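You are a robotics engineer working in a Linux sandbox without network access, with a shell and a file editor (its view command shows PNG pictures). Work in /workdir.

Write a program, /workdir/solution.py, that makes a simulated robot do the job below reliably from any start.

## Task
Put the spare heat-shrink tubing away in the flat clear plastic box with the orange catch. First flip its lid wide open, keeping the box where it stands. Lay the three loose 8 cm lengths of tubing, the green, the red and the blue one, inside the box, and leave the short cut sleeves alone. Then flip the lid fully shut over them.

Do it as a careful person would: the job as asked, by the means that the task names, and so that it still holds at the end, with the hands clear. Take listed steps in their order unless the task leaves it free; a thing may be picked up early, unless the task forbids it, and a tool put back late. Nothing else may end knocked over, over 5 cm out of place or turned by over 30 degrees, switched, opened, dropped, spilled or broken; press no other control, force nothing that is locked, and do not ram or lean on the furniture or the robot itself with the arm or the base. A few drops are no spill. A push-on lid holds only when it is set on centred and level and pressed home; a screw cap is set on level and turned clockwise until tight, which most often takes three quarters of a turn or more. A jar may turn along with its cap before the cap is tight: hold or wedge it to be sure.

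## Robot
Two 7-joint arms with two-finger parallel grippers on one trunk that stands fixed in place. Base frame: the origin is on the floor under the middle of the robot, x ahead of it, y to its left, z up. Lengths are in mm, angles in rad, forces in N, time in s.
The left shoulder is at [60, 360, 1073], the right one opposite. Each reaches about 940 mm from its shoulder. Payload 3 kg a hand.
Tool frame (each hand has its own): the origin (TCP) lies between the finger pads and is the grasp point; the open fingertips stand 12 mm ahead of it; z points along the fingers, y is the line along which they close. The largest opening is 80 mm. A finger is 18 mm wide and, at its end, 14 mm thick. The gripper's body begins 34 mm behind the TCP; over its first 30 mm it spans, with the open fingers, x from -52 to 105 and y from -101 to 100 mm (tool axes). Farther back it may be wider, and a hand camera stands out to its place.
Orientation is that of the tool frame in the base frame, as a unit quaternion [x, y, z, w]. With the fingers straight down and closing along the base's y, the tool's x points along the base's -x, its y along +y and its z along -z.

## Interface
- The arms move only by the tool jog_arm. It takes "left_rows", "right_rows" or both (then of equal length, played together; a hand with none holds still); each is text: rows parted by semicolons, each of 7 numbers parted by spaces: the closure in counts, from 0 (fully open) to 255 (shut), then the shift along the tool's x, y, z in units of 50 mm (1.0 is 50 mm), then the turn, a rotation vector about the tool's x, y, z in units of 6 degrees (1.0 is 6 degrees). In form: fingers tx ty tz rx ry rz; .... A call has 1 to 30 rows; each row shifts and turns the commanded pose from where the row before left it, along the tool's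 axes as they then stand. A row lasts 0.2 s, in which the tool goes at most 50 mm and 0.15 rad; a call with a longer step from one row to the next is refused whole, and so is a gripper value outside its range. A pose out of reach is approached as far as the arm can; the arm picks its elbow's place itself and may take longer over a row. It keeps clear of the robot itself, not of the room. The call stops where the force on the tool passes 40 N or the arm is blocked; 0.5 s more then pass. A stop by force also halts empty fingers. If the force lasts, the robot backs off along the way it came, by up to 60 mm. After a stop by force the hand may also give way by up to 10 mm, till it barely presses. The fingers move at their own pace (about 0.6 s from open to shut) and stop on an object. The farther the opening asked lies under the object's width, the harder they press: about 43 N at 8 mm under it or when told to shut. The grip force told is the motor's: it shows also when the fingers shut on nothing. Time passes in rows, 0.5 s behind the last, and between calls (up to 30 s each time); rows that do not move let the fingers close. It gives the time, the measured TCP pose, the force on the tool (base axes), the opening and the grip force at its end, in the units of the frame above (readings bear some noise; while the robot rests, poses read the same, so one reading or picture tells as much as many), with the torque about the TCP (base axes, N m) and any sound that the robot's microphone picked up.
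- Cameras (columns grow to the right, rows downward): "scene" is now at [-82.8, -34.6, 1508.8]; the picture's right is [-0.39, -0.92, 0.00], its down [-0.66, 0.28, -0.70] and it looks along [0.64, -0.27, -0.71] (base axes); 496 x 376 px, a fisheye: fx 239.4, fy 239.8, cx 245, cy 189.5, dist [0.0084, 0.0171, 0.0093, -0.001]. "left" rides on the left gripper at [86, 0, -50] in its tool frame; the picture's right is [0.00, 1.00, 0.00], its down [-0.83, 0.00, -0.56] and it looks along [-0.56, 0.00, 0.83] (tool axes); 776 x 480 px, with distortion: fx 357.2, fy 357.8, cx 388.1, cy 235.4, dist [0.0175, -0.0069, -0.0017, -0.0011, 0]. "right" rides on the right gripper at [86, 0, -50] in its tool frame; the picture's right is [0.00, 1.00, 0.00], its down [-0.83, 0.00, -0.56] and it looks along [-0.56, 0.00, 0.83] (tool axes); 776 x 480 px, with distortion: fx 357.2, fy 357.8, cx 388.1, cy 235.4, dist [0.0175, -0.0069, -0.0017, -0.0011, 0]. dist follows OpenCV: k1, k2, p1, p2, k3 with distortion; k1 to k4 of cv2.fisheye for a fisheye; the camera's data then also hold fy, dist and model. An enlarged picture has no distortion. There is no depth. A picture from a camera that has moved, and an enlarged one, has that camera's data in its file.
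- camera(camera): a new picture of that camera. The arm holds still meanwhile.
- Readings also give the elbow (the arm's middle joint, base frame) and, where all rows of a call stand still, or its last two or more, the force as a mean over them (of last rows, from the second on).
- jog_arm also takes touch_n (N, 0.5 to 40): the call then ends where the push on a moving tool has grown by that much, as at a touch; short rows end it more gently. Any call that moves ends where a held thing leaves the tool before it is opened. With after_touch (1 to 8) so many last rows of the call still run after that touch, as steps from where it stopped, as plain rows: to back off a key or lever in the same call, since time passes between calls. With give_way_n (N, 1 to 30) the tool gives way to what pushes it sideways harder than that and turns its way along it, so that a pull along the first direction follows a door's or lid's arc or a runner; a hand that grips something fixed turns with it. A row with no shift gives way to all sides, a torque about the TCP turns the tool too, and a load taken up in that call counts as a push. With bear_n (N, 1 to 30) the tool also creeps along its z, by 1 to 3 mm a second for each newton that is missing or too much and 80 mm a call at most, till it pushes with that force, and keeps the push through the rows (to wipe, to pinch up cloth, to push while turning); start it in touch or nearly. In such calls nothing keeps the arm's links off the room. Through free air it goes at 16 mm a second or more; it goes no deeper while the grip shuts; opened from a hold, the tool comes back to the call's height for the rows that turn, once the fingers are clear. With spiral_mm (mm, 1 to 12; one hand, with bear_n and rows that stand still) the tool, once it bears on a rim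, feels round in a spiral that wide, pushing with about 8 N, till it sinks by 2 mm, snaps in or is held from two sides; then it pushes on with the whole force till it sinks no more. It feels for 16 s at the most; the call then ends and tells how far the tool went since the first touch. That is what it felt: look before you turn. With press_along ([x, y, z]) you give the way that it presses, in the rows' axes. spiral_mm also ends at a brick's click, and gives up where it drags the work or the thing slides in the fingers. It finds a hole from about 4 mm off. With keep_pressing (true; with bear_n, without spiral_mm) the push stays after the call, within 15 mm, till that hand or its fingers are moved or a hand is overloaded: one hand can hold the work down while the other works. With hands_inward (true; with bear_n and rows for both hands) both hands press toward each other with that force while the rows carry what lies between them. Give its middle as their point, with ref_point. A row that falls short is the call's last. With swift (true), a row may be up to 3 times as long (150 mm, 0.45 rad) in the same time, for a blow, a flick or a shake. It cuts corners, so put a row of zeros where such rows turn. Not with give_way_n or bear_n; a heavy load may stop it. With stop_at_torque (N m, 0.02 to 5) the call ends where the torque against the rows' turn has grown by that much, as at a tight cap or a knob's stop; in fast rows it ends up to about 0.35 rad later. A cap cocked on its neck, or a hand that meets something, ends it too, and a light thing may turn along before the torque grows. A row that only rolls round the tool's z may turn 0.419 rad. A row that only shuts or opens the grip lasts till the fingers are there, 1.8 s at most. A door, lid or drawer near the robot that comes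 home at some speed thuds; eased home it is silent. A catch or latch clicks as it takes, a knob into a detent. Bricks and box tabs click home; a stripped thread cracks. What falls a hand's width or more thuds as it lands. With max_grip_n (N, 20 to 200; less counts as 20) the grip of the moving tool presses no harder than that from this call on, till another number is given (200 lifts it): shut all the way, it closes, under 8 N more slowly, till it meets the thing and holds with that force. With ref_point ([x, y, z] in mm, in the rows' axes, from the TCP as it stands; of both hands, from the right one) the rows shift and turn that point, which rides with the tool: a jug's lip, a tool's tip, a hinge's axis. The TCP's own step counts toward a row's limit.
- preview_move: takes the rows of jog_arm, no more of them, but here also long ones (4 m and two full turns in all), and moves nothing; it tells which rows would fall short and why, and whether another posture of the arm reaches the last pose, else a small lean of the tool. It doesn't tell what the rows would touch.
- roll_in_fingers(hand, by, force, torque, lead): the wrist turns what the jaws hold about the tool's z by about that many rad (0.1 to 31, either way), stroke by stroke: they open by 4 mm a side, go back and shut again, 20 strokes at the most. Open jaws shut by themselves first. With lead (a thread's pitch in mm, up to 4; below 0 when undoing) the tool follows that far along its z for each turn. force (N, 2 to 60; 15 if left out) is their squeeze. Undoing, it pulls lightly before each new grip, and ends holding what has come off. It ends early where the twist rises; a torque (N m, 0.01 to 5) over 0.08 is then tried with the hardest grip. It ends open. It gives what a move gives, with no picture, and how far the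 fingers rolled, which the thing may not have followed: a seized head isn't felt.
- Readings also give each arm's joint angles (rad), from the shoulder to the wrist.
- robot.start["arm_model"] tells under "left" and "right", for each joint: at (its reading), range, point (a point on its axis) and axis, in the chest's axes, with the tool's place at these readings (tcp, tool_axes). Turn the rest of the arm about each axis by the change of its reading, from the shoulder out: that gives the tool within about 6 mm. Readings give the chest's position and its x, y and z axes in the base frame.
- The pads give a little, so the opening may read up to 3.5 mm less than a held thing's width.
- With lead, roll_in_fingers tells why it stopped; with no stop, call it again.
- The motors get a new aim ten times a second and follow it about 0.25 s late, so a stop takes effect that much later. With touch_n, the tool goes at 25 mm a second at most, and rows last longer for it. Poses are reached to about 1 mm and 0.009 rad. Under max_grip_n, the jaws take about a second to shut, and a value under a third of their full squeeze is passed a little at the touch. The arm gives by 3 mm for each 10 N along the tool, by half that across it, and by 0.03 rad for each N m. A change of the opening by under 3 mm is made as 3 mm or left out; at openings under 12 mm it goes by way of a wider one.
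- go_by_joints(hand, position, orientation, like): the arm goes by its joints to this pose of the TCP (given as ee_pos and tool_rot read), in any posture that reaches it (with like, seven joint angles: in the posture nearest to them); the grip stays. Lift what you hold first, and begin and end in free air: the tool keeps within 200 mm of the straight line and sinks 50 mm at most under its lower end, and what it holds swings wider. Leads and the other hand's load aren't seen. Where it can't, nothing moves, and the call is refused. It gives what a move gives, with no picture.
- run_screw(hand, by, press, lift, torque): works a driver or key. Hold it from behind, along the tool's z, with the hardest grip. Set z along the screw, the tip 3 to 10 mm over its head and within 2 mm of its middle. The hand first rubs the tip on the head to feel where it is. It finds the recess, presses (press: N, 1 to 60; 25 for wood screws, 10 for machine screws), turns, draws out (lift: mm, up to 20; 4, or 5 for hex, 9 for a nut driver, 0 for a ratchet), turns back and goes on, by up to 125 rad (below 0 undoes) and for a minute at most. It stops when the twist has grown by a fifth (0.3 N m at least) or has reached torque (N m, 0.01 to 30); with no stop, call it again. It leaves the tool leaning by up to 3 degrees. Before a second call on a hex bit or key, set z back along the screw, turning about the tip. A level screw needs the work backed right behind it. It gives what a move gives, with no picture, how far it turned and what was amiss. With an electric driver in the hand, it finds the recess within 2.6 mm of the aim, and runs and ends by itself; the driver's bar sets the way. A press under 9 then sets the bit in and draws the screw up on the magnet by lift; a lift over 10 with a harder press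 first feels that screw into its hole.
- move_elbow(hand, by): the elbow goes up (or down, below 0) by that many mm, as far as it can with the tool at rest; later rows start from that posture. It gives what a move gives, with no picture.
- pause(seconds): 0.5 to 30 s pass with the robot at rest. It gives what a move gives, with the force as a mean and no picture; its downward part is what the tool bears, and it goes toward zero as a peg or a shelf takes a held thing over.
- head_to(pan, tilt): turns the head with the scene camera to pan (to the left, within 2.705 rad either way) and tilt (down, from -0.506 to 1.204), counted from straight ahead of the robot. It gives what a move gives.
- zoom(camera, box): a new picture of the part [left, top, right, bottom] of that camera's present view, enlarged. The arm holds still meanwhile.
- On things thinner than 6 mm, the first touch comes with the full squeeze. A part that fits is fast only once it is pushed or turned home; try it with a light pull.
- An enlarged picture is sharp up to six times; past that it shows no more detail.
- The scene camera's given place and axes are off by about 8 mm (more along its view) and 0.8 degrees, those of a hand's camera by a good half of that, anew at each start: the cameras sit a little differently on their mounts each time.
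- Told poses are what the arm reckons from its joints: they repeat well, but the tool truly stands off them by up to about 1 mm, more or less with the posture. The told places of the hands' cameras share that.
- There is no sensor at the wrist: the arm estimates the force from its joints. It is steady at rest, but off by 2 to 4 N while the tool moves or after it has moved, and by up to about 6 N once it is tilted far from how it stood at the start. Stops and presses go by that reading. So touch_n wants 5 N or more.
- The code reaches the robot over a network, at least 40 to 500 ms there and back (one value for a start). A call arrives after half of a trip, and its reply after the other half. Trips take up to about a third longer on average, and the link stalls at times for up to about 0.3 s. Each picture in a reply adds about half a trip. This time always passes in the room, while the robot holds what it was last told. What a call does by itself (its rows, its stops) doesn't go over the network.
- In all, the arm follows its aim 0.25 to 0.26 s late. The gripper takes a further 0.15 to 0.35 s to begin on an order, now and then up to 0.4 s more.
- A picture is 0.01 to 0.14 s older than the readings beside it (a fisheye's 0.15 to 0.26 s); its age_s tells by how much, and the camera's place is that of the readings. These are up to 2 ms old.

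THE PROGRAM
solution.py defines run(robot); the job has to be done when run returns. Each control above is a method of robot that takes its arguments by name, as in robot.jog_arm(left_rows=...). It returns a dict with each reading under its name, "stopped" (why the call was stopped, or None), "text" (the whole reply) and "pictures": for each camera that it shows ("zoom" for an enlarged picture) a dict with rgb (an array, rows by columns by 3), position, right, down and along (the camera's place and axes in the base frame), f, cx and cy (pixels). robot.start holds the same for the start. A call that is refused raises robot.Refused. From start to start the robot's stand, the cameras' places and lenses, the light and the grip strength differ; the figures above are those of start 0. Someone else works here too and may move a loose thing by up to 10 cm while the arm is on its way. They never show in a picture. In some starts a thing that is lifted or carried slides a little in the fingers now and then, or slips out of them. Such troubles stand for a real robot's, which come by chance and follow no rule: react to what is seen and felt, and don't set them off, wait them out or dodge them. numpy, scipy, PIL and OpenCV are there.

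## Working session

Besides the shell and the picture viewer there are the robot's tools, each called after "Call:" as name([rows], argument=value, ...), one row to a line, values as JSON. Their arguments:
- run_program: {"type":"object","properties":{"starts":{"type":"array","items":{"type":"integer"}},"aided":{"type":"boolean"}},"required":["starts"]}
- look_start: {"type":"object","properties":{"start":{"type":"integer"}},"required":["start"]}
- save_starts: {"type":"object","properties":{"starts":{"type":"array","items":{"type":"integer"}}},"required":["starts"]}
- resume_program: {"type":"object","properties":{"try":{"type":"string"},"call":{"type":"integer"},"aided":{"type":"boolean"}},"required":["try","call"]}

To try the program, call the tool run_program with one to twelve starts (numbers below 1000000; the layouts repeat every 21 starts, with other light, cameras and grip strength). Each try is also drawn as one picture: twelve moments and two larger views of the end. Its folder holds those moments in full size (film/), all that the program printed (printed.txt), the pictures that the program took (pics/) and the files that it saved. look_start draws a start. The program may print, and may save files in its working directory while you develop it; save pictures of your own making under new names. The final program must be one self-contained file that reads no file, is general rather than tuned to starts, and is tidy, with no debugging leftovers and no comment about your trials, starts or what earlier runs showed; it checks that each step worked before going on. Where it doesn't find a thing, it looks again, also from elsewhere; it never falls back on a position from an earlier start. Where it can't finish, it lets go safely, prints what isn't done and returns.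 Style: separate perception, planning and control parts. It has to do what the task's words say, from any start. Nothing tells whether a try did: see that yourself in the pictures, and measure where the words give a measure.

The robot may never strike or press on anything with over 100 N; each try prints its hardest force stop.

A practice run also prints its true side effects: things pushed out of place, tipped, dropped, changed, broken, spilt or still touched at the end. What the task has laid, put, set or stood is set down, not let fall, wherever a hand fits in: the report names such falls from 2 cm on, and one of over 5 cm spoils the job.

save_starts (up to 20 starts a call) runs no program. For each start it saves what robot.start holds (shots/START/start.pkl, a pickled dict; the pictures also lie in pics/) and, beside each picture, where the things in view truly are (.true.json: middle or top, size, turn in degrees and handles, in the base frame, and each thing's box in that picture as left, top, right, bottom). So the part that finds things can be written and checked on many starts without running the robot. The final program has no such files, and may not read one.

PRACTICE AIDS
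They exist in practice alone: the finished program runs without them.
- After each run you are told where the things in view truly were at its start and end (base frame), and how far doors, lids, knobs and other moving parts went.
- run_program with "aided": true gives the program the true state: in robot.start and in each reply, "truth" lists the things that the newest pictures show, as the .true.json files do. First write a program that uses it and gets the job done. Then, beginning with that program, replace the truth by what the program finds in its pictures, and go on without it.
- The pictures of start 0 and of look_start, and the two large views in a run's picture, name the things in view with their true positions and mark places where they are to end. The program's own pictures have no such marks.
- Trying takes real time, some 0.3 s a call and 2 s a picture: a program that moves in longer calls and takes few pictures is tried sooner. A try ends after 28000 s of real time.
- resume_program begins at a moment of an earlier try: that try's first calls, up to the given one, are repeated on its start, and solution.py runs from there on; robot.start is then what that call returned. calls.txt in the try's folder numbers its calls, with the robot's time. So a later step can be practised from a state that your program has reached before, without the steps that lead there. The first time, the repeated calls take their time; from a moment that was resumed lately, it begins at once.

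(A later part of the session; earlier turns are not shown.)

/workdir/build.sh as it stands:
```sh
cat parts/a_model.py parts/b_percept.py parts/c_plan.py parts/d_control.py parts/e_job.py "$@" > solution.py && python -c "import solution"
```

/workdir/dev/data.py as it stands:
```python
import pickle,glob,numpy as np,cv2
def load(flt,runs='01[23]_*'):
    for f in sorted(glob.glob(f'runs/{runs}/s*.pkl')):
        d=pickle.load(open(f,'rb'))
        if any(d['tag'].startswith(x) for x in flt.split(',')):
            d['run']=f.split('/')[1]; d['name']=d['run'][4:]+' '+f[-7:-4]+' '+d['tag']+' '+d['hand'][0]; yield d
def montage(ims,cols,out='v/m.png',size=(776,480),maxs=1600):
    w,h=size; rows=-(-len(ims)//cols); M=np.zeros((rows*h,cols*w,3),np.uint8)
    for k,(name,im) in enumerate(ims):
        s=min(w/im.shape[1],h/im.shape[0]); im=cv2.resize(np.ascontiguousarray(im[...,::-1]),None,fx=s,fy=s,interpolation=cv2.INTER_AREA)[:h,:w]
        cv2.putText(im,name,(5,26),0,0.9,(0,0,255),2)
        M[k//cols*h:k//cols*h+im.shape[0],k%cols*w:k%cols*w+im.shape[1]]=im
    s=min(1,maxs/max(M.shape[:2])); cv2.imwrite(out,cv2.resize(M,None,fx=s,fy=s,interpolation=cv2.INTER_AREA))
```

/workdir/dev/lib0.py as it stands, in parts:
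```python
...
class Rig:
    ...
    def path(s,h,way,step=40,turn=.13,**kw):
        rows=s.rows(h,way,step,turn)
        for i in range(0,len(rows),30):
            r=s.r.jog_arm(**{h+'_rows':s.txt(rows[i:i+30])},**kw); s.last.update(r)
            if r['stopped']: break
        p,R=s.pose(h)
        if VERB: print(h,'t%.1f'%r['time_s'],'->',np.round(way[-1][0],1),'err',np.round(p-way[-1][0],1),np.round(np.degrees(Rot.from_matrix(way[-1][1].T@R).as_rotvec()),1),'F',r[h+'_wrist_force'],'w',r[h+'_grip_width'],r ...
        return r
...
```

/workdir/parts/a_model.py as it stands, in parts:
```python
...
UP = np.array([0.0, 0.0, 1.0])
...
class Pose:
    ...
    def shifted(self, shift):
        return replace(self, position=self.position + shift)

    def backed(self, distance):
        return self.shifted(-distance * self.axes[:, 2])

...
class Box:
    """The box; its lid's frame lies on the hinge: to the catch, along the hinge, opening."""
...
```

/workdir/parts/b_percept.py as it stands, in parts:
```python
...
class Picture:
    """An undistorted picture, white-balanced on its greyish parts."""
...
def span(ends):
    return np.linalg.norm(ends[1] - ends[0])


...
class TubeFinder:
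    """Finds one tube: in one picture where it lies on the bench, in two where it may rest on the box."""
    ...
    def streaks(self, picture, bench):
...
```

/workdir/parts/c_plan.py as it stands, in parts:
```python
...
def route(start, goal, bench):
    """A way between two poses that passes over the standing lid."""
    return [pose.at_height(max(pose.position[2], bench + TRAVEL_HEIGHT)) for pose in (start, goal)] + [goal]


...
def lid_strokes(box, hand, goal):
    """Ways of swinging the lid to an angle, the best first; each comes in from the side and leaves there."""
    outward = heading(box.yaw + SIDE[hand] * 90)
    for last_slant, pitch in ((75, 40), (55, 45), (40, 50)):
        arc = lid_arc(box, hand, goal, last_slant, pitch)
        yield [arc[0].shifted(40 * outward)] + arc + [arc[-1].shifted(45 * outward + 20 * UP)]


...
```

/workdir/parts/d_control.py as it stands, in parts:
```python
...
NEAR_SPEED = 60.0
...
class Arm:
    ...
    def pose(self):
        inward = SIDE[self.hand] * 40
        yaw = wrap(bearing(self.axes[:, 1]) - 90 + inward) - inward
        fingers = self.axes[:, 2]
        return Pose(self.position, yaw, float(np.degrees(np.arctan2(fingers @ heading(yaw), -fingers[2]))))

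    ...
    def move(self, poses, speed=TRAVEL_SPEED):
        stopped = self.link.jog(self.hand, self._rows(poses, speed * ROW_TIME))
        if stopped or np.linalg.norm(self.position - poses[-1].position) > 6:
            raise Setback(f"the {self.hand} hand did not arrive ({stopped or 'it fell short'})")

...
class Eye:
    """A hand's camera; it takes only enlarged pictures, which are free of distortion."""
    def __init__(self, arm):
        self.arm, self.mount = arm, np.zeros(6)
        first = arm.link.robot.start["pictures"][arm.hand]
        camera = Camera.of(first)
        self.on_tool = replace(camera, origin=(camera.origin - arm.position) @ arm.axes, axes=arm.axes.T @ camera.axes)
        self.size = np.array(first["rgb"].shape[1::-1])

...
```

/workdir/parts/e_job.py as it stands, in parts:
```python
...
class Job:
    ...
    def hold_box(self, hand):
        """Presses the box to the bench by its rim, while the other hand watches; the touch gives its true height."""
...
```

```bash
cd /workdir; for s in 102 104; do echo == $s; cat runs/015_start$s/log.txt | cut -c1-220; cat runs/015_start$s/printed.txt; done; ls runs/015_start102
```

```text
== 102
discover (array([695.9,   2.9, 799.7]), -0.29457439782487427, np.float64(19.0)) cpu0.1
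calibrate (np.float64(0.21), (array([699.8,   0.3, 801.5]), np.float64(-0.1), np.float64(18.4)), [array([-1.3,  3.2,  5.2, -0.1, -0.4, -0. ]), array([ 2.1, -2.3, -7.3, -0.1,  0.1, -0.3])]) cpu0.0
measure_box (('right',), True, (array([699.7,   0.5, 801.5]), np.float64(-0.1), np.float64(18.6))) cpu0.0
measure_box (('right',), True, (array([699.7,   0.7, 801.5]), np.float64(-0.1), np.float64(18.6))) cpu0.0
feel (True, array([-0.2,  0.1,  6.3]), None) cpu0.0
bear ((6.0,), np.float64(833.9), None) cpu0.0
calibrate (np.float64(0.29), (array([699.7,   0.3, 799.8]), np.float64(-0.1), np.float64(18.5)), [array([-1.3,  2.3,  6.3, -0. , -0.4, -0. ]), array([ 2. , -3.2, -6.3, -0. ,  0.1, -0.2])]) cpu0.0
measure_box (('right',), True, (array([700.4,   0.3, 799.8]), np.float64(-0.1), np.float64(18.2))) cpu0.0
measure_box (('right',), True, (array([703.1,   0.7, 799.8]), np.float64(1.2), np.float64(104.9))) cpu0.0
search ('green', array([ 720.4, -219.9,  803.4]), np.float64(80.40768500288985)) cpu0.1
hover ('right', array([ 705.9, -219.8,  813.4]), 0, 12, 26.0) cpu0.0
feel (True, array([-0.3, -0.1,  4. ]), None) cpu0.0
pick (7.0, array([-12.4,   0.1,  12.9])) cpu0.1
plan_lay (array([ -0. , -18. ,  14.6]), 37, 7.0) cpu0.1
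measure_box (('left',), True, (array([703.6,   0.7, 799.8]), np.float64(1.3), np.float64(104.5))) cpu0.0
slide [ 1.6  1.2 -0. ]
plan_lay (array([ -0. , -18. ,  14.7]), 37, 7.0) cpu0.1
feel (False, array([ 0. , -0.7, -1.4]), None) cpu0.0
look_inside {'green'} cpu0.1
search ('red', array([720.3, 220.4, 802.5]), np.float64(80.69384320052421)) cpu0.2
hover ('left', array([705.8, 220.4, 813.4]), 0, 12, 26.0) cpu0.0
feel (True, array([-0.5,  0.1,  4.7]), None) cpu0.0
pick (5.3, array([-12.1,   0. ,  14.6])) cpu0.1
plan_lay (array([-0. , 15. , 14.7]), 37, 5.3) cpu0.1
measure_box (('right',), True, (array([703.3,   0.4, 799.8]), np.float64(1.2), np.float64(104.8))) cpu0.0
slide [ 1.6  1.2 -0. ]
plan_lay (array([-0. , 15. , 14.8]), 37, 5.3) cpu0.1
feel (False, array([-0.8, -0.1, -0.4]), None) cpu0.0
look_inside {'red', 'green'} cpu0.0
hover ('right', array([ 798.9, -171. ,  813.4]), 90, 12, 26.0) cpu0.0
hover ('right', array([ 799.9, -172.3,  813.4]), 90, 12, 26.0) cpu0.0
feel (True, array([ 0.2, -0.1,  3.8]), None) cpu0.0
pick (5.3, array([-12. ,   0.4,  13.6])) cpu0.2
plan_lay (array([ 0. ,  0. , 19.8]), 37, 5.3) cpu0.1
measure_box (('left',), True, (array([703.2,   1.4, 799.8]), np.float64(1.3), np.float64(104.4))) cpu0.0
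slide [1.6 1.2 0. ]
plan_lay (array([ 0. ,  0. , 19.9]), 37, 5.3) cpu0.1
feel (False, array([ 0.3, -0.1, -0.2]), None) cpu0.0
look_inside {'red', 'blue', 'green'} cpu0.1
measure_box (('right',), True, (array([703.1,   0.2, 799.8]), np.float64(1.1), np.float64(104.9))) cpu0.1
measure_box (('right',), True, (array([703.1,   0.2, 799.8]), np.float64(1.1), np.float64(104.9))) cpu0.0
feel (True, array([-0.1, -0.4,  7.8]), None) cpu0.0
bear ((6.0,), np.float64(834.0), None) cpu0.0
calibrate (np.float64(0.3), (array([699.7,   0.3, 799.6]), np.float64(-0.1), np.float64(18.5)), [array([-1.3,  2.1,  6.5, -0. , -0.4, -0. ]), array([ 2. , -3.3, -6.2, -0. ,  0.1, -0.2])]) cpu0.1
measure_box (('right',), True, (array([704. ,  -0.2, 799.6]), np.float64(1.2), np.float64(105.0))) cpu0.1
measure_box (('right',), True, (array([705.8,  -0.1, 799.6]), np.float64(1.1), np.float64(25.7))) cpu0.1
measure_box (('left',), True, (array([706. ,  -0.3, 799.6]), np.float64(1.1), np.float64(4.8))) cpu0.1
feel (True, array([0.8, 0.6, 9.6]), None) cpu0.0
bear ((10.0,), np.float64(842.0), None) cpu0.0
bear ((15.0,), np.float64(839.4), 'click') cpu0.0
measure_box (('left',), True, (array([706.3,   0.3, 799.6]), np.float64(1.2), np.float64(-0.1))) cpu0.1
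Could not shut the lid: the right hand did not arrive (it fell short)
Done: the three tubes lie in the box and its lid is shut.
== 104
discover (array([703.5,  -4.9, 798.3]), 0.6423703706911397, np.float64(18.0)) cpu0.1
calibrate (np.float64(0.25), (array([700.4,  -0.1, 798.1]), np.float64(0.0), np.float64(18.6)), [array([ 3.8,  0.3, -3.7,  0.2,  0.1,  0.3]), array([-4.8, -0.4, -4.2,  0.1,  0.1, -0. ])]) cpu0.0
measure_box (('right',), True, (array([700.5,  -0.3, 798.1]), np.float64(0.1), np.float64(18.5))) cpu0.0
measure_box (('right',), True, (array([700.5,  -0.3, 798.1]), np.float64(0.0), np.float64(18.5))) cpu0.0
feel (True, array([ 0.4, -0.3, 10.5]), None) cpu0.0
bear ((6.0,), np.float64(834.6), None) cpu0.0
calibrate (np.float64(0.29), (array([700.6,  -0.1, 800.6]), np.float64(0.0), np.float64(18.5)), [array([ 3.7,  1.6, -5.3,  0.1,  0.2,  0.3]), array([-4.7,  1. , -5.8, -0. ,  0. , -0.1])]) cpu0.0
measure_box (('right',), True, (array([701.5,  -0.8, 800.6]), np.float64(-0.0), np.float64(18.0))) cpu0.1
measure_box (('right',), True, (array([703.2,  -0.1, 800.6]), np.float64(0.6), np.float64(107.4))) cpu0.0
search ('green', array([ 721.7, -220.5,  804.2]), np.float64(77.90447543987828)) cpu0.1
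hover ('right', array([ 707.3, -220.5,  814.2]), 0, 12, 26.0) cpu0.0
feel (True, array([-0. ,  0.5,  4.4]), None) cpu0.0
pick (7.0, array([-12. ,  -0.4,  13.2])) cpu0.1
plan_lay (array([ -0. , -18. ,  14.6]), 37, 7.0) cpu0.1
measure_box (('left',), True, (array([703.4,   0.6, 800.6]), np.float64(0.8), np.float64(107.5))) cpu0.0
slide [0. 0. 0.]
plan_lay (array([ -0. , -18. ,  14.6]), 37, 7.0) cpu0.1
feel (False, array([-0.6, -0.7, -0.1]), None) cpu0.0
look_inside {'green'} cpu0.1
search ('red', array([721.2, 219.9, 803.3]), np.float64(80.62679036039913)) cpu0.1
hover ('left', array([706.7, 219.8, 814.2]), 0, 12, 26.0) cpu0.0
feel (True, array([ 0. , -0. ,  3.7]), None) cpu0.0
pick (5.5, array([-12.1,  -0.1,  13.6])) cpu0.1
plan_lay (array([ 0., 18., 15.]), 37, 5.5) cpu0.1
measure_box (('right',), True, (array([703.4,   0.2, 800.6]), np.float64(0.6), np.float64(107.1))) cpu0.1
slide [1.6 1.2 0. ]
plan_lay (array([ 0., 18., 15.]), 37, 5.5) cpu0.2
feel (False, array([ 0. , -0.1, -0.3]), None) cpu0.0
look_inside {'green', 'red'} cpu0.1
hover EXC Setback('no hand can get at it')
pick EXC Setback('no hand can get at it')
search ('blue', array([ 802.1, -160.3,  803.3]), np.float64(78.9377959974553)) cpu0.1
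hover ('right', array([ 802.2, -174.8,  814.2]), 90, 12, 26.0) cpu0.0
feel (True, array([-0.3, -0.1,  4.4]), None) cpu0.0
pick (5.5, array([-11.9,  -0.2,  14.1])) cpu0.1
plan_lay (array([-0. , -0. , 19.7]), 37, 5.5) cpu0.2
measure_box (('left',), True, (array([703.2,   0.9, 800.6]), np.float64(0.9), np.float64(107.5))) cpu0.1
slide [ 1.6  1.2 -0. ]
plan_lay (array([-0. , -0. , 19.8]), 37, 5.5) cpu0.2
feel (False, array([ 0.2, -0.3,  0.1]), None) cpu0.0
look_inside {'green', 'blue', 'red'} cpu0.1
measure_box (('right',), True, (array([703.2,  -0.5, 800.6]), np.float64(0.6), np.float64(107.3))) cpu0.1
measure_box (('right',), True, (array([703.1,  -0.4, 800.6]), np.float64(0.6), np.float64(107.3))) cpu0.1
feel (True, array([-0.2, -0.3,  7.4]), None) cpu0.0
bear ((6.0,), np.float64(833.8), None) cpu0.0
calibrate (np.float64(0.28), (array([700.6,  -0.1, 800. ]), np.float64(0.0), np.float64(18.5)), [array([ 3.8,  1.3, -4.9,  0.2,  0.2,  0.3]), array([-4.7,  0.6, -5.4, -0. ,  0.1, -0.1])]) cpu0.1
measure_box (('right',), True, (array([703.9,  -1.1, 800. ]), np.float64(0.7), np.float64(107.4))) cpu0.1
measure_box (('right',), True, (array([706.5,  -1.5, 800. ]), np.float64(0.3), np.float64(24.8))) cpu0.1
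measure_box (('left',), True, (array([706.6,  -1.2, 800. ]), np.float64(0.5), np.float64(4.7))) cpu0.1
feel (True, array([ 0.9,  0.2, 10.2]), None) cpu0.0
bear ((10.0,), np.float64(840.6), 'click') cpu0.0
measure_box (('right',), True, (array([706.9,  -1.1, 800. ]), np.float64(0.1), np.float64(-0.2))) cpu0.1
Could not put the blue tube away: no hand can get at it
Done: the three tubes lie in the box and its lid is shut.
calls.txt
film
film.png
log.txt
pics
printed.txt
solution.py
```

```bash
cd /workdir; tail -32 runs/015_start102/calls.txt | cut -c1-260
```

```text
132 186.9 s jog_arm
133 187.2 s zoom
134 188.7 s jog_arm
135 191.2 s jog_arm
136 193.1 s jog_arm
137 193.5 s zoom
138 193.9 s preview_move
139 196.2 s jog_arm
140 203.0 s jog_arm
141 204.1 s jog_arm
142 205.6 s jog_arm
143 205.9 s preview_move
144 209.6 s jog_arm
145 209.8 s preview_move
146 212.0 s jog_arm
147 212.2 s zoom
148 212.6 s preview_move
149 218.0 s jog_arm
150 222.1 s jog_arm
151 222.3 s preview_move
152 227.3 s jog_arm
153 227.5 s zoom
154 231.3 s jog_arm
155 233.3 s jog_arm
156 235.3 s jog_arm
157 236.6 s jog_arm
158 239.4 s jog_arm
159 239.6 s preview_move
160 243.6 s jog_arm
161 243.8 s preview_move
162 246.1 s jog_arm
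163 246.3 s zoom
```

```bash
cd /workdir; ls runs/015_start104/pics | head -80; grep -n zoom runs/015_start104/calls.txt | head -40; cat dev/t5.py; cat m.py
```

```text
000_left.json
000_left.png
000_right.json
000_right.png
000_scene.json
000_scene.png
001_zoom.json
001_zoom.png
002_zoom.json
002_zoom.png
005_zoom.json
005_zoom.png
009_zoom.json
009_zoom.png
012_zoom.json
012_zoom.png
016_zoom.json
016_zoom.png
019_zoom.json
019_zoom.png
023_zoom.json
023_zoom.png
028_zoom.json
028_zoom.png
032_zoom.json
032_zoom.png
037_zoom.json
037_zoom.png
049_zoom.json
049_zoom.png
055_zoom.json
055_zoom.png
058_zoom.json
058_zoom.png
067_zoom.json
067_zoom.png
068_zoom.json
068_zoom.png
081_zoom.json
081_zoom.png
086_zoom.json
086_zoom.png
092_zoom.json
092_zoom.png
096_zoom.json
096_zoom.png
105_zoom.json
105_zoom.png
106_zoom.json
106_zoom.png
118_zoom.json
118_zoom.png
156_zoom.json
156_zoom.png
162_zoom.json
162_zoom.png
166_zoom.json
166_zoom.png
174_zoom.json
174_zoom.png
175_zoom.json
175_zoom.png
186_zoom.json
186_zoom.png
191_zoom.json
191_zoom.png
195_zoom.json
195_zoom.png
199_zoom.json
199_zoom.png
211_zoom.json
211_zoom.png
218_zoom.json
218_zoom.png
225_zoom.json
225_zoom.png
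1:1 0.1 s zoom
2:2 0.4 s zoom
5:5 4.2 s zoom
8:8 7.6 s zoom
11:11 11.5 s zoom
14:14 14.1 s zoom
17:17 18.1 s zoom
20:20 22.0 s zoom
25:25 24.3 s zoom
28:28 28.1 s zoom
32:32 33.5 s zoom
42:42 52.8 s zoom
47:47 57.6 s zoom
50:50 60.8 s zoom
57:57 72.5 s zoom
58:58 72.7 s zoom
68:68 86.5 s zoom
73:73 90.4 s zoom
78:78 97.5 s zoom
81:81 100.1 s zoom
88:88 112.4 s zoom
89:89 112.7 s zoom
99:99 126.6 s zoom
136:136 140.0 s zoom
141:141 147.3 s zoom
144:144 151.9 s zoom
151:151 164.5 s zoom
152:152 164.7 s zoom
162:162 178.2 s zoom
167:167 183.0 s zoom
170:170 186.9 s zoom
174:174 193.0 s zoom
184:184 211.1 s zoom
190:190 222.8 s zoom
196:196 233.6 s zoom
import sys; sys.path.insert(0,'dev')
from data import *; from lib import *
import collections,time
np.set_printoptions(precision=1,suppress=True,linewidth=200)
M=pickle.load(open('dev/mounts.pkl','rb')); R=pickle.load(open('dev/cal.pkl','rb'))
OFF=dict(green=(20,-220,3.5),red=(20,220,2.6),blue=(100,-160,2.6))
def tbox(d):
    b=d['box']['box']; return Box(np.array(b['centre'])-[0,0,12.],wrap(b['yaw']+90),d['box']['lid']['now'])
S=collections.defaultdict(list)
for d in load('start,find,hover,inbox,held,lid,shut,watch'):
    if d['run'] not in M or 'box' not in d['box']: continue
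    p=Picture(d['pic'],M[d['run']][d['hand']]); o=R[d['run']][0][3].origin; b=tbox(d); tag=d['tag'].split()
    if tag[0] in('start','find','hover'):
      for col in OFF:
        t=TubeFinder(col).find(p,b)
        if t is None:
            if col in tag: print('MISS',d['name'])
            continue
        e=t.centre-o-OFF[col]
        if np.linalg.norm(e)>10: print('WRONG',d['name'],col,t.ends-o)
        else: S[tag[0],col].append([*e[:2],span(t.ends),(bearing(t.ends[1]-t.ends[0])+45)%90-45])
    elif tag[0]=='inbox':
        r=[lies_inside(p,b,c) for c in OFF]
        if sum(r)!=list(OFF).index(tag[1])+1: print(d['name'],r)
    elif tag[0]=='held':
        c=d['pos']+d['axes']@[-12,0,14]; h=d['axes'][:,0]*[1,1,0]; t=Tube(tag[1],c+np.outer([40,-40],unit(h)))
        s=slide_in_hand(p,t)
        if s is None: print('MISS',d['name'])
        else: S['held',tag[1]].append([-s@unit(h)])
    else:
        r=find_box(p,800)
        if r is None: print('MISS',d['name']); continue
        f,e=refine_box(p.camera,*r,800); S[tag[0],'open' if b.lid>60 else 'low'].append([*(f.origin-b.origin)[:2],f.yaw-b.yaw,f.lid-b.lid,e])
for k in sorted(S): a=np.array(S[k]); print(k,len(a),a.min(0),np.mean(a,0),a.max(0))
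import sys,cv2,numpy as np
out,cols=sys.argv[1],int(sys.argv[2]); ims=[cv2.imread(f) for f in sys.argv[3:]]
h=max(i.shape[0] for i in ims); w=max(i.shape[1] for i in ims)
rows=-(-len(ims)//cols); M=np.zeros((rows*h,cols*w,3),np.uint8)
for k,i in enumerate(ims): M[k//cols*h:k//cols*h+i.shape[0],k%cols*w:k%cols*w+i.shape[1]]=i
s=min(1,1600/max(M.shape[:2])); cv2.imwrite(out,cv2.resize(M,None,fx=s,fy=s,interpolation=cv2.INTER_AREA))
```

```bash
cd /workdir; for s in 100 101 103 105 106 107 108 109; do echo == $s; grep -E "measure_box|bear|shove|feel|calibrate" runs/015_start$s/log.txt | sed -e 's/np.float64//g; s/array//g; s/cpu.*//; s/\[(\[.*//' | cut -c1-120 | grep -v "feel (False" ; done
```

```text
== 100
calibrate ((0.82), (([700.1,   0.7, 803.2]), (0.1), (18.5)), 
measure_box (('right',), True, (([700. ,   0.2, 803.2]), (0.2), (18.5))) 
measure_box (('right',), True, (([700. ,  -0.2, 803.2]), (0.2), (18.6))) 
feel (True, ([-0.6, -0.2,  4.5]), None) 
bear ((6.0,), (834.1), None) 
calibrate ((1.08), (([699.8,   0.7, 799.7]), (0.1), (18.6)), 
measure_box (('right',), True, (([700.5,  -0.4, 799.7]), (0.3), (18.5))) 
measure_box (('right',), True, (([704.2,   0.1, 799.7]), (1.3), (104.3))) 
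feel (True, ([-0.7,  0. ,  4.4]), None) 
measure_box (('left',), True, (([704.4,   1.5, 799.7]), (1.3), (103.9))) 
feel (True, ([-0.1, -0.2,  4.7]), None) 
measure_box (('right',), True, (([704.1,  -0. , 799.7]), (1.3), (104.1))) 
feel (True, ([0.5, 0.3, 4.5]), None) 
measure_box (('left',), True, (([703.9,   2. , 799.7]), (1.3), (103.8))) 
measure_box (('right',), True, (([704.6,  -0. , 799.7]), (1.3), (104.2))) 
measure_box (('right',), True, (([704.5,  -0.2, 799.7]), (1.2), (104.2))) 
feel (True, ([-0.3,  0.2,  8.2]), None) 
bear ((6.0,), (834.4), None) 
calibrate ((1.06), (([699.8,   0.7, 799.9]), (0.1), (18.6)), 
measure_box (('right',), True, (([705.5,  -0.4, 799.9]), (1.0), (104.2))) 
measure_box (('right',), True, (([712.3,   2.7, 799.9]), (5.1), (25.1))) 
measure_box (('left',), True, (([712.2,   3.5, 799.9]), (4.8), (5.5))) 
feel (True, ([-0.5,  0.1, 10. ]), None) 
bear ((10.0,), (839.8), 'click') 
measure_box (('right',), True, (([712.6,   2.8, 799.9]), (5.0), (0.2))) 
== 101
calibrate ((0.39), (([699.5,  -0.7, 799.3]), (-0.2), (18.8)), 
measure_box (('right',), True, (([699.4,  -0.1, 799.3]), (-0.2), (18.9))) 
measure_box (('right',), True, (([699.4,  -1.1, 799.3]), (-0.2), (19.0))) 
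feel (True, ([ 0.1, -1.1,  8.5]), None) 
bear ((6.0,), (834.1), None) 
calibrate ((0.4), (([699.6,  -0.7, 799.8]), (-0.2), (18.8)), 
measure_box (('right',), True, (([699.9,  -1.2, 799.8]), (-0.2), (18.7))) 
measure_box (('right',), True, (([701.4,  -1.6, 799.8]), (-0.0), (106.0))) 
feel (True, ([-0.1, -0.1,  4.6]), None) 
measure_box (('left',), True, (([701.9,  -0.4, 799.8]), (0.4), (105.8))) 
feel (True, ([0.3, 0.3, 4.6]), None) 
measure_box (('right',), True, (([701.5,  -1.8, 799.8]), (0.1), (105.8))) 
feel (True, ([-0.1, -0.4,  4.5]), None) 
measure_box (('left',), True, (([702. ,  -1.1, 799.8]), (0.3), (105.9))) 
measure_box (('right',), True, (([701.5,  -1.4, 799.8]), (0.0), (106.0))) 
measure_box (('right',), True, (([701.5,  -1.8, 799.8]), (0.0), (106.0))) 
feel (True, ([ 0.1, -0.9,  8. ]), None) 
bear ((6.0,), (833.8), None) 
calibrate ((0.4), (([699.6,  -0.7, 799.8]), (-0.2), (18.8)), 
measure_box (('right',), True, (([702.3,  -2.1, 799.8]), (-0.0), (106.0))) 
measure_box (('right',), True, (([705.1,  -2.3, 799.8]), (-0.3), (24.9))) 
measure_box (('left',), True, (([705.7,  -2.8, 799.8]), (-0.1), (5.3))) 
feel (True, ([0.6, 0.2, 8.2]), 'click') 
measure_box (('right',), True, (([705.4,  -2.6, 799.8]), (-0.3), (0.5))) 
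== 103
calibrate ((0.35), (([700.2,   0.1, 800.4]), (0.1), (18.7)), 
measure_box (('right',), True, (([700.4,   0.2, 800.4]), (0.1), (18.7))) 
measure_box (('right',), True, (([700.4,   0.2, 800.4]), (0.1), (18.7))) 
feel (True, ([ 0.3, -0.9,  7.9]), None) 
bear ((6.0,), (834.4), None) 
calibrate ((0.35), (([700.2,   0.1, 800.3]), (0.1), (18.7)), 
measure_box (('right',), True, (([701.5,  -0.2, 800.3]), (-0.0), (18.3))) 
measure_box (('right',), True, (([704.3,   0.5, 800.3]), (1.0), (105.9))) 
feel (True, ([0.7, 0.2, 4.1]), None) 
measure_box (('left',), True, (([703.9,   2.4, 800.3]), (1.1), (106.0))) 
feel (True, ([-0.4,  0.2,  4.1]), None) 
measure_box (('right',), True, (([703.9,  -0. , 800.3]), (1.0), (105.7))) 
feel (True, ([ 0. , -0.8,  3.8]), None) 
measure_box (('left',), True, (([704.2,   1.2, 800.3]), (1.0), (106.0))) 
measure_box (('right',), True, (([704.1,   0. , 800.3]), (0.9), (105.9))) 
measure_box (('right',), True, (([704.1,   0.2, 800.3]), (1.0), (106.0))) 
feel (True, ([-0.1, -0.1,  7.1]), None) 
bear ((6.0,), (834.2), None) 
calibrate ((0.39), (([700.1,   0.1, 799.4]), (0.1), (18.7)), 
measure_box (('right',), True, (([705.3,  -0.3, 799.4]), (0.9), (106.0))) 
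measure_box (('right',), True, (([706.9,  -0.1, 799.4]), (0.9), (24.6))) 
measure_box (('left',), True, (([706.9,   0.9, 799.4]), (0.8), (4.7))) 
feel (True, ([ 0.9,  0.7, 10.3]), None) 
bear ((10.0,), (842.7), None) 
bear ((15.0,), (839.8), 'click') 
measure_box (('left',), True, (([708. ,   0.3, 799.4]), (0.8), (0.4))) 
== 105
calibrate ((0.42), (([748.9, -50.8, 796.4]), (-0.1), (18.7)), 
measure_box (('right',), True, (([749.5, -50.6, 796.4]), (-0.0), (18.8))) 
measure_box (('right',), True, (([749.5, -50.7, 796.4]), (0.1), (18.8))) 
feel (True, ([ 0.5,  0.2, 11.5]), None) 
bear ((6.0,), (834.3), None) 
calibrate ((0.39), (([749.2, -50.8, 799.9]), (-0.1), (18.6)), 
measure_box (('right',), True, (([750.7, -51.7, 799.9]), (0.1), (18.1))) 
measure_box (('right',), True, (([753.8, -51.3, 799.9]), (1.0), (104.9))) 
feel (True, ([ 0. , -0. ,  3.9]), None) 
measure_box (('left',), True, (([753.6, -50.4, 799.9]), (1.0), (104.9))) 
feel (True, ([ 0.6, -0. ,  4.6]), None) 
measure_box (('right',), True, (([753.6, -51.9, 799.9]), (1.0), (104.6))) 
feel (True, ([-0.3, -0.5,  3.8]), None) 
measure_box (('left',), True, (([753.9, -51. , 799.9]), (1.1), (104.9))) 
measure_box (('right',), True, (([753.8, -51.1, 799.9]), (1.1), (104.9))) 
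measure_box (('right',), True, (([753.8, -51. , 799.9]), (1.1), (104.9))) 
feel (True, ([ 0.8, -0.1,  7.6]), None) 
bear ((6.0,), (833.2), None) 
calibrate ((0.38), (([749.2, -50.8, 799.5]), (-0.1), (18.6)), 
measure_box (('right',), True, (([755.6, -52.4, 799.5]), (1.3), (105.0))) 
measure_box (('right',), True, (([757.8, -52.8, 799.5]), (0.9), (25.4))) 
measure_box (('left',), True, (([757.6, -53.6, 799.5]), (0.9), (5.3))) 
feel (True, ([ 0.1, -0. ,  9.7]), None) 
bear ((10.0,), (841.9), None) 
bear ((15.0,), (839.6), 'click') 
measure_box (('left',), True, (([758.7, -51.7, 799.5]), (0.9), (0.1))) 
== 106
calibrate ((0.37), (([699.6,  50.8, 801.1]), (-0.2), (18.4)), 
measure_box (('right',), True, (([699.3,  49.9, 801.1]), (-0.1), (18.6))) 
measure_box (('right',), True, (([699.5,  49.9, 801.1]), (-0.1), (18.6))) 
feel (True, ([ 0.2, -1.8,  6.8]), None) 
bear ((6.0,), (833.7), None) 
calibrate ((0.33), (([699.5,  50.8, 799.9]), (-0.2), (18.5)), 
measure_box (('right',), True, (([700.1,  49.7, 799.9]), (-0.1), (18.1))) 
measure_box (('right',), True, (([702.3,  50.1, 799.9]), (0.2), (105.8))) 
feel (True, ([0. , 0. , 4.5]), None) 
measure_box (('left',), True, (([702.4,  51.6, 799.9]), (0.1), (105.8))) 
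feel (True, ([-0.7,  0.2,  4.6]), None) 
measure_box (('right',), True, (([702.5,  49.8, 799.9]), (0.2), (105.6))) 
feel (True, ([-0. ,  0.4,  4.2]), None) 
measure_box (('left',), True, (([702. ,  52.2, 799.9]), (0.1), (105.8))) 
measure_box (('right',), True, (([702.4,  50.3, 799.9]), (0.1), (105.8))) 
measure_box (('right',), True, (([702.4,  50.2, 799.9]), (0.1), (105.9))) 
feel (True, ([ 0. , -0.3,  7.7]), None) 
bear ((6.0,), (834.1), None) 
calibrate ((0.32), (([699.5,  50.8, 799.6]), (-0.2), (18.5)), 
measure_box (('right',), True, (([703.1,  50.3, 799.6]), (-0.1), (105.9))) 
measure_box (('right',), True, (([705.8,  49.8, 799.6]), (-0.7), (24.8))) 
measure_box (('left',), True, (([705.9,  50.5, 799.6]), (-0.8), (5.0))) 
feel (True, ([0.8, 1. , 6.5]), 'click') 
measure_box (('right',), True, (([706.6,  50.3, 799.6]), (-0.8), (0.1))) 
== 107
calibrate ((0.41), (([699.3,   0.1, 803.4]), (0.0), (18.5)), 
measure_box (('right',), True, (([699.3,   0.2, 803.4]), (0.1), (18.5))) 
measure_box (('right',), True, (([699.3,   0.1, 803.4]), (0.1), (18.5))) 
feel (True, ([ 0.8, -0.4,  4.9]), None) 
bear ((6.0,), (834.4), None) 
calibrate ((0.63), (([699.1,   0.1, 800.3]), (0.0), (18.6)), 
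measure_box (('right',), True, (([699.4,   0.3, 800.3]), (0.1), (18.4))) 
measure_box (('right',), True, (([702. ,   1.1, 800.3]), (1.7), (104.2))) 
feel (True, ([-0.6,  0.3,  3.9]), None) 
measure_box (('left',), True, (([701.8,   2.6, 800.3]), (1.6), (104.5))) 
feel (True, ([0.5, 0.7, 4. ]), None) 
measure_box (('right',), True, (([701.6,   0.2, 800.3]), (1.6), (104.2))) 
feel (True, ([ 0.2, -0.6,  4.1]), None) 
measure_box (('left',), True, (([701.7,   2.3, 800.3]), (1.6), (104.4))) 
measure_box (('right',), True, (([702.2,   1.1, 800.3]), (1.6), (104.3))) 
measure_box (('right',), True, (([702.2,   1.1, 800.3]), (1.7), (104.2))) 
feel (True, ([ 0.1, -0.1,  7.2]), None) 
bear ((6.0,), (833.6), None) 
calibrate ((0.69), (([699. ,   0.1, 799.5]), (0.0), (18.7)), 
measure_box (('right',), True, (([703.1,   0.9, 799.5]), (1.5), (104.2))) 
measure_box (('right',), True, (([704.7,   1.1, 799.5]), (1.4), (23.9))) 
measure_box (('left',), True, (([705. ,   1.4, 799.5]), (1.1), (4.8))) 
feel (True, ([ 0.9,  0.3, 10.5]), None) 
bear ((10.0,), (843.0), None) 
bear ((15.0,), (840.1), 'click') 
measure_box (('left',), True, (([706.1,   1.8, 799.5]), (1.2), (0.2))) 
== 108
calibrate ((0.37), (([749.8, -50.4, 798.3]), (-0.1), (18.4)), 
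measure_box (('right',), True, (([749.5, -51.2, 798.3]), (-0.0), (18.6))) 
measure_box (('right',), True, (([749.5, -51.2, 798.3]), (-0.0), (18.6))) 
feel (True, ([ 0.6, -0.8,  9.8]), None) 
bear ((6.0,), (833.8), None) 
calibrate ((0.5), (([749.9, -50.4, 800.1]), (-0.1), (18.4)), 
measure_box (('right',), True, (([750.4, -51.6, 800.1]), (-0.1), (18.0))) 
measure_box (('right',), True, (([751.8, -52.5, 800.1]), (-0.3), (106.8))) 
feel (True, ([-0.1, -0.8,  3.9]), None) 
measure_box (('left',), True, (([752.1, -51.1, 800.1]), (-0.1), (106.6))) 
feel (True, ([-0.1,  0.3,  4.2]), None) 
measure_box (('right',), True, (([752.2, -51.7, 800.1]), (-0.2), (106.6))) 
feel (True, ([ 0.8, -0.6,  3.9]), None) 
measure_box (('left',), True, (([752.8, -51.9, 800.1]), (-0.1), (106.6))) 
measure_box (('right',), True, (([751.9, -52.5, 800.1]), (-0.2), (106.9))) 
measure_box (('right',), True, (([751.9, -52.7, 800.1]), (-0.2), (106.8))) 
feel (True, ([0.5, 0.1, 8.1]), None) 
bear ((6.0,), (834.2), None) 
calibrate ((0.51), (([749.9, -50.4, 800.2]), (-0.1), (18.4)), 
measure_box (('right',), True, (([752.6, -53. , 800.2]), (-0.2), (106.9))) 
measure_box (('right',), True, (([754.3, -52. , 800.2]), (-0.4), (25.9))) 
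measure_box (('left',), True, (([754.7, -52.6, 800.2]), (-0.2), (4.8))) 
feel (True, ([0.6, 0.1, 9.7]), None) 
bear ((10.0,), (842.9), None) 
bear ((15.0,), (842.4), None) 
bear ((20.0,), (839.5), 'click') 
measure_box (('left',), True, (([754.6, -50.9, 800.2]), (-0.1), (-0.2))) 
== 109
calibrate ((0.33), (([699.7,  51. , 801.7]), (-0.3), (18.5)), 
measure_box (('right',), True, (([699.6,  51. , 801.7]), (-0.2), (18.7))) 
measure_box (('right',), True, (([699.6,  50.9, 801.7]), (-0.2), (18.7))) 
feel (True, ([ 0.5, -0. ,  6.5]), None) 
bear ((6.0,), (834.0), None) 
calibrate ((0.38), (([699.6,  51. , 800.1]), (-0.3), (18.6)), 
measure_box (('right',), True, (([700.8,  50.3, 800.1]), (-0.4), (18.1))) 
measure_box (('right',), True, (([702.4,  50.3, 800.1]), (-0.0), (106.0))) 
feel (True, ([0.2, 0.2, 4.2]), None) 
measure_box (('left',), True, (([702.2,  51.6, 800.1]), (0.1), (105.6))) 
feel (True, ([0.2, 0.5, 4.3]), None) 
measure_box (('right',), True, (([702.5,  49.8, 800.1]), (-0.1), (105.7))) 
feel (True, ([-0.2, -0.1,  4.2]), None) 
measure_box (('left',), True, (([702.1,  51.9, 800.1]), (0.2), (105.5))) 
measure_box (('right',), True, (([702.5,  50.9, 800.1]), (-0.0), (106.0))) 
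measure_box (('right',), True, (([702.6,  50.8, 800.1]), (-0.0), (105.9))) 
feel (True, ([0.3, 0.8, 7.7]), None) 
bear ((6.0,), (833.4), None) 
calibrate ((0.38), (([699.6,  51. , 799.8]), (-0.3), (18.6)), 
measure_box (('right',), True, (([703.7,  50.9, 799.8]), (-0.4), (106.0))) 
measure_box (('right',), True, (([705.9,  50. , 799.8]), (-0.9), (25.1))) 
measure_box (('left',), True, (([706.2,  50.1, 799.8]), (-1.0), (4.8))) 
feel (True, ([1.1, 1. , 8.5]), 'click') 
measure_box (('right',), True, (([706.3,  50.7, 799.8]), (-1.0), (0.3))) 
```

```bash
cd /workdir; cat parts/a_model.py parts/b_percept.py > dev/lib.py; cat > dev/t6.py <<'E'
import sys,json; sys.path.insert(0,'dev')
from lib import *
from PIL import Image
np.set_printoptions(precision=1,suppress=True,linewidth=200)
def pic(run,n,mount=np.zeros(6)):
    j=json.load(open(f'runs/{run}/pics/{n}_zoom.json')); j['rgb']=np.array(Image.open(f'runs/{run}/pics/{n}_zoom.png').convert('RGB')); return j
if __name__=='__main__':
  box=Box(np.array([703.2,-0.1,800.6]),0.6,107.4)
  for n,m in (('055',[-4.7,1,-5.8,0,0,-.1]),('086',[-4.7,1,-5.8,0,0,-.1]),('092',[3.7,1.6,-5.3,.1,.2,.3])):
    j=pic('015_start104',n); print(n,{k:v for k,v in j.items() if k!='rgb'})
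    p=Picture(j,np.array(m))
    for patch,ends in TubeFinder('blue').streaks(p,box.bench): print(len(patch),patch.mean(0),ends,span(ends))
E
python dev/t6.py
```

```text
055 {'position': [536.5, -202.7, 1060.6], 'right': [-0.0144, 0.9999, -0.0005], 'down': [0.7164, 0.0107, 0.6976], 'along': [0.6976, 0.0097, -0.7165], 'f': 359.9, 'cx': 386.4, 'cy': 234.8, 'age_s': 0.046}
435 [428.7 244.4] [[ 801.8 -201.   803.3]
 [ 801.5 -121.1  803.3]] 79.84015693498363
435 [428.7 244.4] [[ 801.8 -201.   803.3]
 [ 801.5 -121.1  803.3]] 79.84015693498363
158 [175.3 313.2] [[ 942.8 -507.3  803.3]
 [ 926.2 -441.2  803.3]] 68.11138600362857
086 {'position': [535.9, -201.7, 1061.8], 'right': [-0.0152, 0.9999, -0.0012], 'down': [0.719, 0.0118, 0.6949], 'along': [0.6949, 0.0097, -0.7191], 'f': 359.9, 'cx': 386.4, 'cy': 234.8, 'age_s': 0.023}
441 [426.7 245.3] [[ 801.5 -201.   803.3]
 [ 801.7 -121.6  803.3]] 79.32108131367747
441 [426.7 245.3] [[ 801.5 -201.   803.3]
 [ 801.7 -121.6  803.3]] 79.32108131367747
163 [174.6 313.6] [[ 942.7 -508.6  803.3]
 [ 925.6 -441.1  803.3]] 69.6789319801796
092 {'position': [530.6, 197.7, 1060.4], 'right': [-0.0187, 0.9999, 0.0043], 'down': [0.7162, 0.0104, 0.6978], 'along': [0.6977, 0.0161, -0.7163], 'f': 359.9, 'cx': 386.4, 'cy': 234.8, 'age_s': 0.025}
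392 [ 33.1 247. ] [[ 802.8 -189.6  803.3]
 [ 802.4 -120.5  803.3]] 69.09349218445094
392 [ 33.1 247. ] [[ 802.8 -189.6  803.3]
 [ 802.4 -120.5  803.3]] 69.09349218445094
94 [208.6 344.1] [[1001.3  -83.4  803.3]
 [1001.1   -9.1  803.3]] 74.25973975227961
```

View /workdir/runs/015_start104/pics/092_zoom.png

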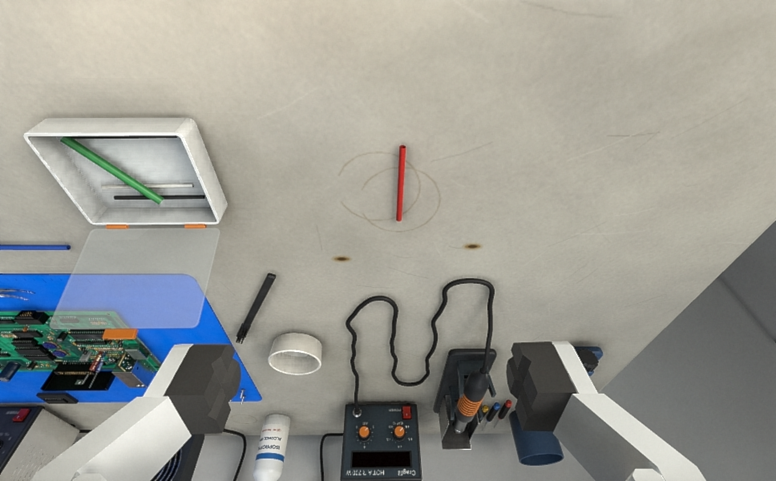

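```bash
cd /workdir; tail -48 runs/015_start100/calls.txt | tr '\n' ';'; echo; grep -A3 calibrate runs/015_start100/log.txt | grep calibrate | tail -1; cat dev/data.py; cat shots/0/pics/*scene*.true.json 2>/dev/null | head -c 1500; ls shots/0 shots/0/pics
```

```text
109 132.9 s preview_move;110 137.6 s jog_arm;111 137.7 s zoom;112 137.8 s zoom;113 138.0 s preview_move;114 141.6 s jog_arm;115 144.1 s jog_arm;116 145.6 s jog_arm;117 146.5 s jog_arm;118 146.6 s preview_move;119 147.3 s jog_arm;120 147.4 s preview_move;121 150.1 s jog_arm;122 150.2 s zoom;123 150.3 s preview_move;124 151.1 s jog_arm;125 151.1 s preview_move;126 154.5 s jog_arm;127 154.5 s zoom;128 154.7 s preview_move;129 158.0 s jog_arm;130 158.1 s zoom;131 159.3 s jog_arm;132 161.7 s jog_arm;133 163.5 s jog_arm;134 163.6 s zoom;135 163.7 s preview_move;136 165.9 s jog_arm;137 172.5 s jog_arm;138 173.4 s jog_arm;139 175.0 s jog_arm;140 175.1 s preview_move;141 178.4 s jog_arm;142 178.5 s preview_move;143 180.4 s jog_arm;144 180.5 s zoom;145 180.6 s preview_move;146 182.8 s jog_arm;147 186.8 s jog_arm;148 186.8 s preview_move;149 191.6 s jog_arm;150 191.6 s zoom;151 195.4 s jog_arm;152 197.2 s jog_arm;153 198.4 s jog_arm;154 198.5 s preview_move;155 202.3 s jog_arm;156 202.3 s zoom;
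calibrate (np.float64(1.06), (array([699.8,   0.7, 799.9]), np.float64(0.1), np.float64(18.6)), [array([-4.4, -1.2, -6. ,  0.1, -0.1, -0.3]), array([-3. , -0.5, -6.6,  0.1,  0.4, -0.1])]) cpu0.1
import pickle,glob,numpy as np,cv2
def load(flt,runs='01[23]_*'):
    for f in sorted(glob.glob(f'runs/{runs}/s*.pkl')):
        d=pickle.load(open(f,'rb'))
        if any(d['tag'].startswith(x) for x in flt.split(',')):
            d['run']=f.split('/')[1]; d['name']=d['run'][4:]+' '+f[-7:-4]+' '+d['tag']+' '+d['hand'][0]; yield d
def montage(ims,cols,out='v/m.png',size=(776,480),maxs=1600):
    w,h=size; rows=-(-len(ims)//cols); M=np.zeros((rows*h,cols*w,3),np.uint8)
    for k,(name,im) in enumerate(ims):
        s=min(w/im.shape[1],h/im.shape[0]); im=cv2.resize(np.ascontiguousarray(im[...,::-1]),None,fx=s,fy=s,interpolation=cv2.INTER_AREA)[:h,:w]
        cv2.putText(im,name,(5,26),0,0.9,(0,0,255),2)
        M[k//cols*h:k//cols*h+im.shape[0],k%cols*w:k%cols*w+im.shape[1]]=im
    s=min(1,maxs/max(M.shape[:2])); cv2.imwrite(out,cv2.resize(M,None,fx=s,fy=s,interpolation=cv2.INTER_AREA))
{"time_s": 0.0, "things": [{"name": "tubing box lid", "centre": [751.0, -50.0, 841.0], "handles": [[705.0, -50.0, 856.0]], "moves": "turns", "axis": [0.0, 1.0, 0.0], "pivot": [797.0, -50.0, 824.0], "now": 18.6, "shut_open": [0.0, 110.0], "box": [161, 164, 185, 176]}, {"name": "wide heat-shrink tubing", "centre": [770.0, -270.0, 803.0], "size": [8.0, 7.0, 80.0], "yaw": -90.0, "tilt": 90, "foot_top_z": [798.0, 809.0]}, {"name": "tubing box", "top": [750.0, -50.0, 802.0], "size": [110.0, 84.0], "yaw": -90.0}, {"name": "medium heat-shrink tubing", "centre": [770.0, 170.0, 803.0], "size": [6.0, 5.0, 80.0], "yaw": -90.0, "tilt": 90, "foot_top_z": [799.0, 807.0]}, {"name": "medium heat-shrink tubing", "centre":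 [850.0, -210.0, 803.0], "size": [6.0, 5.0, 80.0], "yaw": 0.0, "tilt": 90, "foot_top_z": [799.0, 807.0]}, {"name": "wide heat-shrink tubing", "centre": [716.0, -48.0, 806.0], "size": [8.0, 7.0, 80.0], "yaw": 1.0, "tilt": 90, "foot_top_z": [801.0, 811.0]}, {"name": "tubing box", "centre": [750.0, -50.0, 812.0], "size": [116.0, 90.0, 24.0], "yaw": -90.0, "tilt": 0, "foot_top_z": [800.0, 824.0], "box": [159, 164, 188, 187]}, {"name": "narrow heat-shrink tubing", "centre": [767.0, -53.0, 804.0], "size": [4.0, 4.0, 80.0], "yaw": 1.0, "tilt": 90, "foot_top_z": [802.0, 807.0]}, {"name": "narrow heat-shrink tubing", "centre": [779.0, -48.0, 804.0], "size": [4.0, 4.0, 80.0], "yaw": 0.0, "tilt": 90, "foot_top_z": [802.0, 807.0]}]}shots/0:
pics
start.pkl

shots/0/pics:
000_left.json
000_left.png
000_left.true.json
000_right.json
000_right.png
000_right.true.json
000_scene.json
000_scene.png
000_scene.true.json
```

```bash
cd /workdir; cat > dev/drift.py <<'E'

np.set_printoptions(precision=1,suppress=True,linewidth=200)
def truth(job,tag):
    r=job.link.robot.zoom(camera='scene',box=[100,100,300,280])
    T=r.get('truth'); T=T['things'] if isinstance(T,dict) else T
    b=[t for t in T if t['name']=='tubing box' and 'centre' in t]; l=[t for t in T if t['name']=='tubing box lid']
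    R=job.link.readings
    print(tag,b and (b[0]['centre'],b[0]['yaw']),l and l[0]['now'],np.array(R['left_ee_pos']),np.array(R['left_wrist_force']),np.array(R['right_wrist_force']))
def run(robot):
    job=Job(robot)
    job.box=Box(np.array([704.6,0,799.7]),1.3,104.2)
    job.eyes['left'].mount=np.array([-4.4,-1.2,-6.,.1,-.1,-.3]); job.eyes['right'].mount=np.array([-3.,-.5,-6.6,.1,.4,-.1])
    job.calibrate=lambda *a,**k:0
    truth(job,'start')
    hold=job.hold_box('left'); truth(job,'held')
    arm=job.arms['right']; arm.opening=0
    stroke=next(lid_strokes(job.box,'right',25))
    arm.move(route(arm.pose,stroke[0],job.box.bench)); truth(job,'s0')
    for i in range(1,len(stroke),3):
        arm.move(stroke[i:i+3],NEAR_SPEED); truth(job,f's{i}')
    holder=job.arms['left']
    holder.move([holder.pose.shifted(4 * UP), hold.backed(14), hold.backed(35)], NEAR_SPEED); truth(job,'rel')
E
sed -i 's/^        first = arm.link.robot.start\["pictures"\]\[arm.hand\]/&/' parts/d_control.py
cat > dev/resume_fix.py <<'E'

import pickle
_S=pickle.load(open('/workdir/shots/2/start.pkl','rb'))
_E=Eye.__init__
def _init(self,arm):
    st=arm.link.robot.start
    if arm.hand not in st.get('pictures',{}):
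        st.setdefault('pictures',{})[arm.hand]=arm.link.robot.camera(camera=arm.hand)['pictures'][arm.hand]
    _E(self,arm)
Eye.__init__=_init
E
sed -i '/^_S=/d' dev/resume_fix.py
sh build.sh dev/resume_fix.py dev/drift.py
```

```text
(no output)
```

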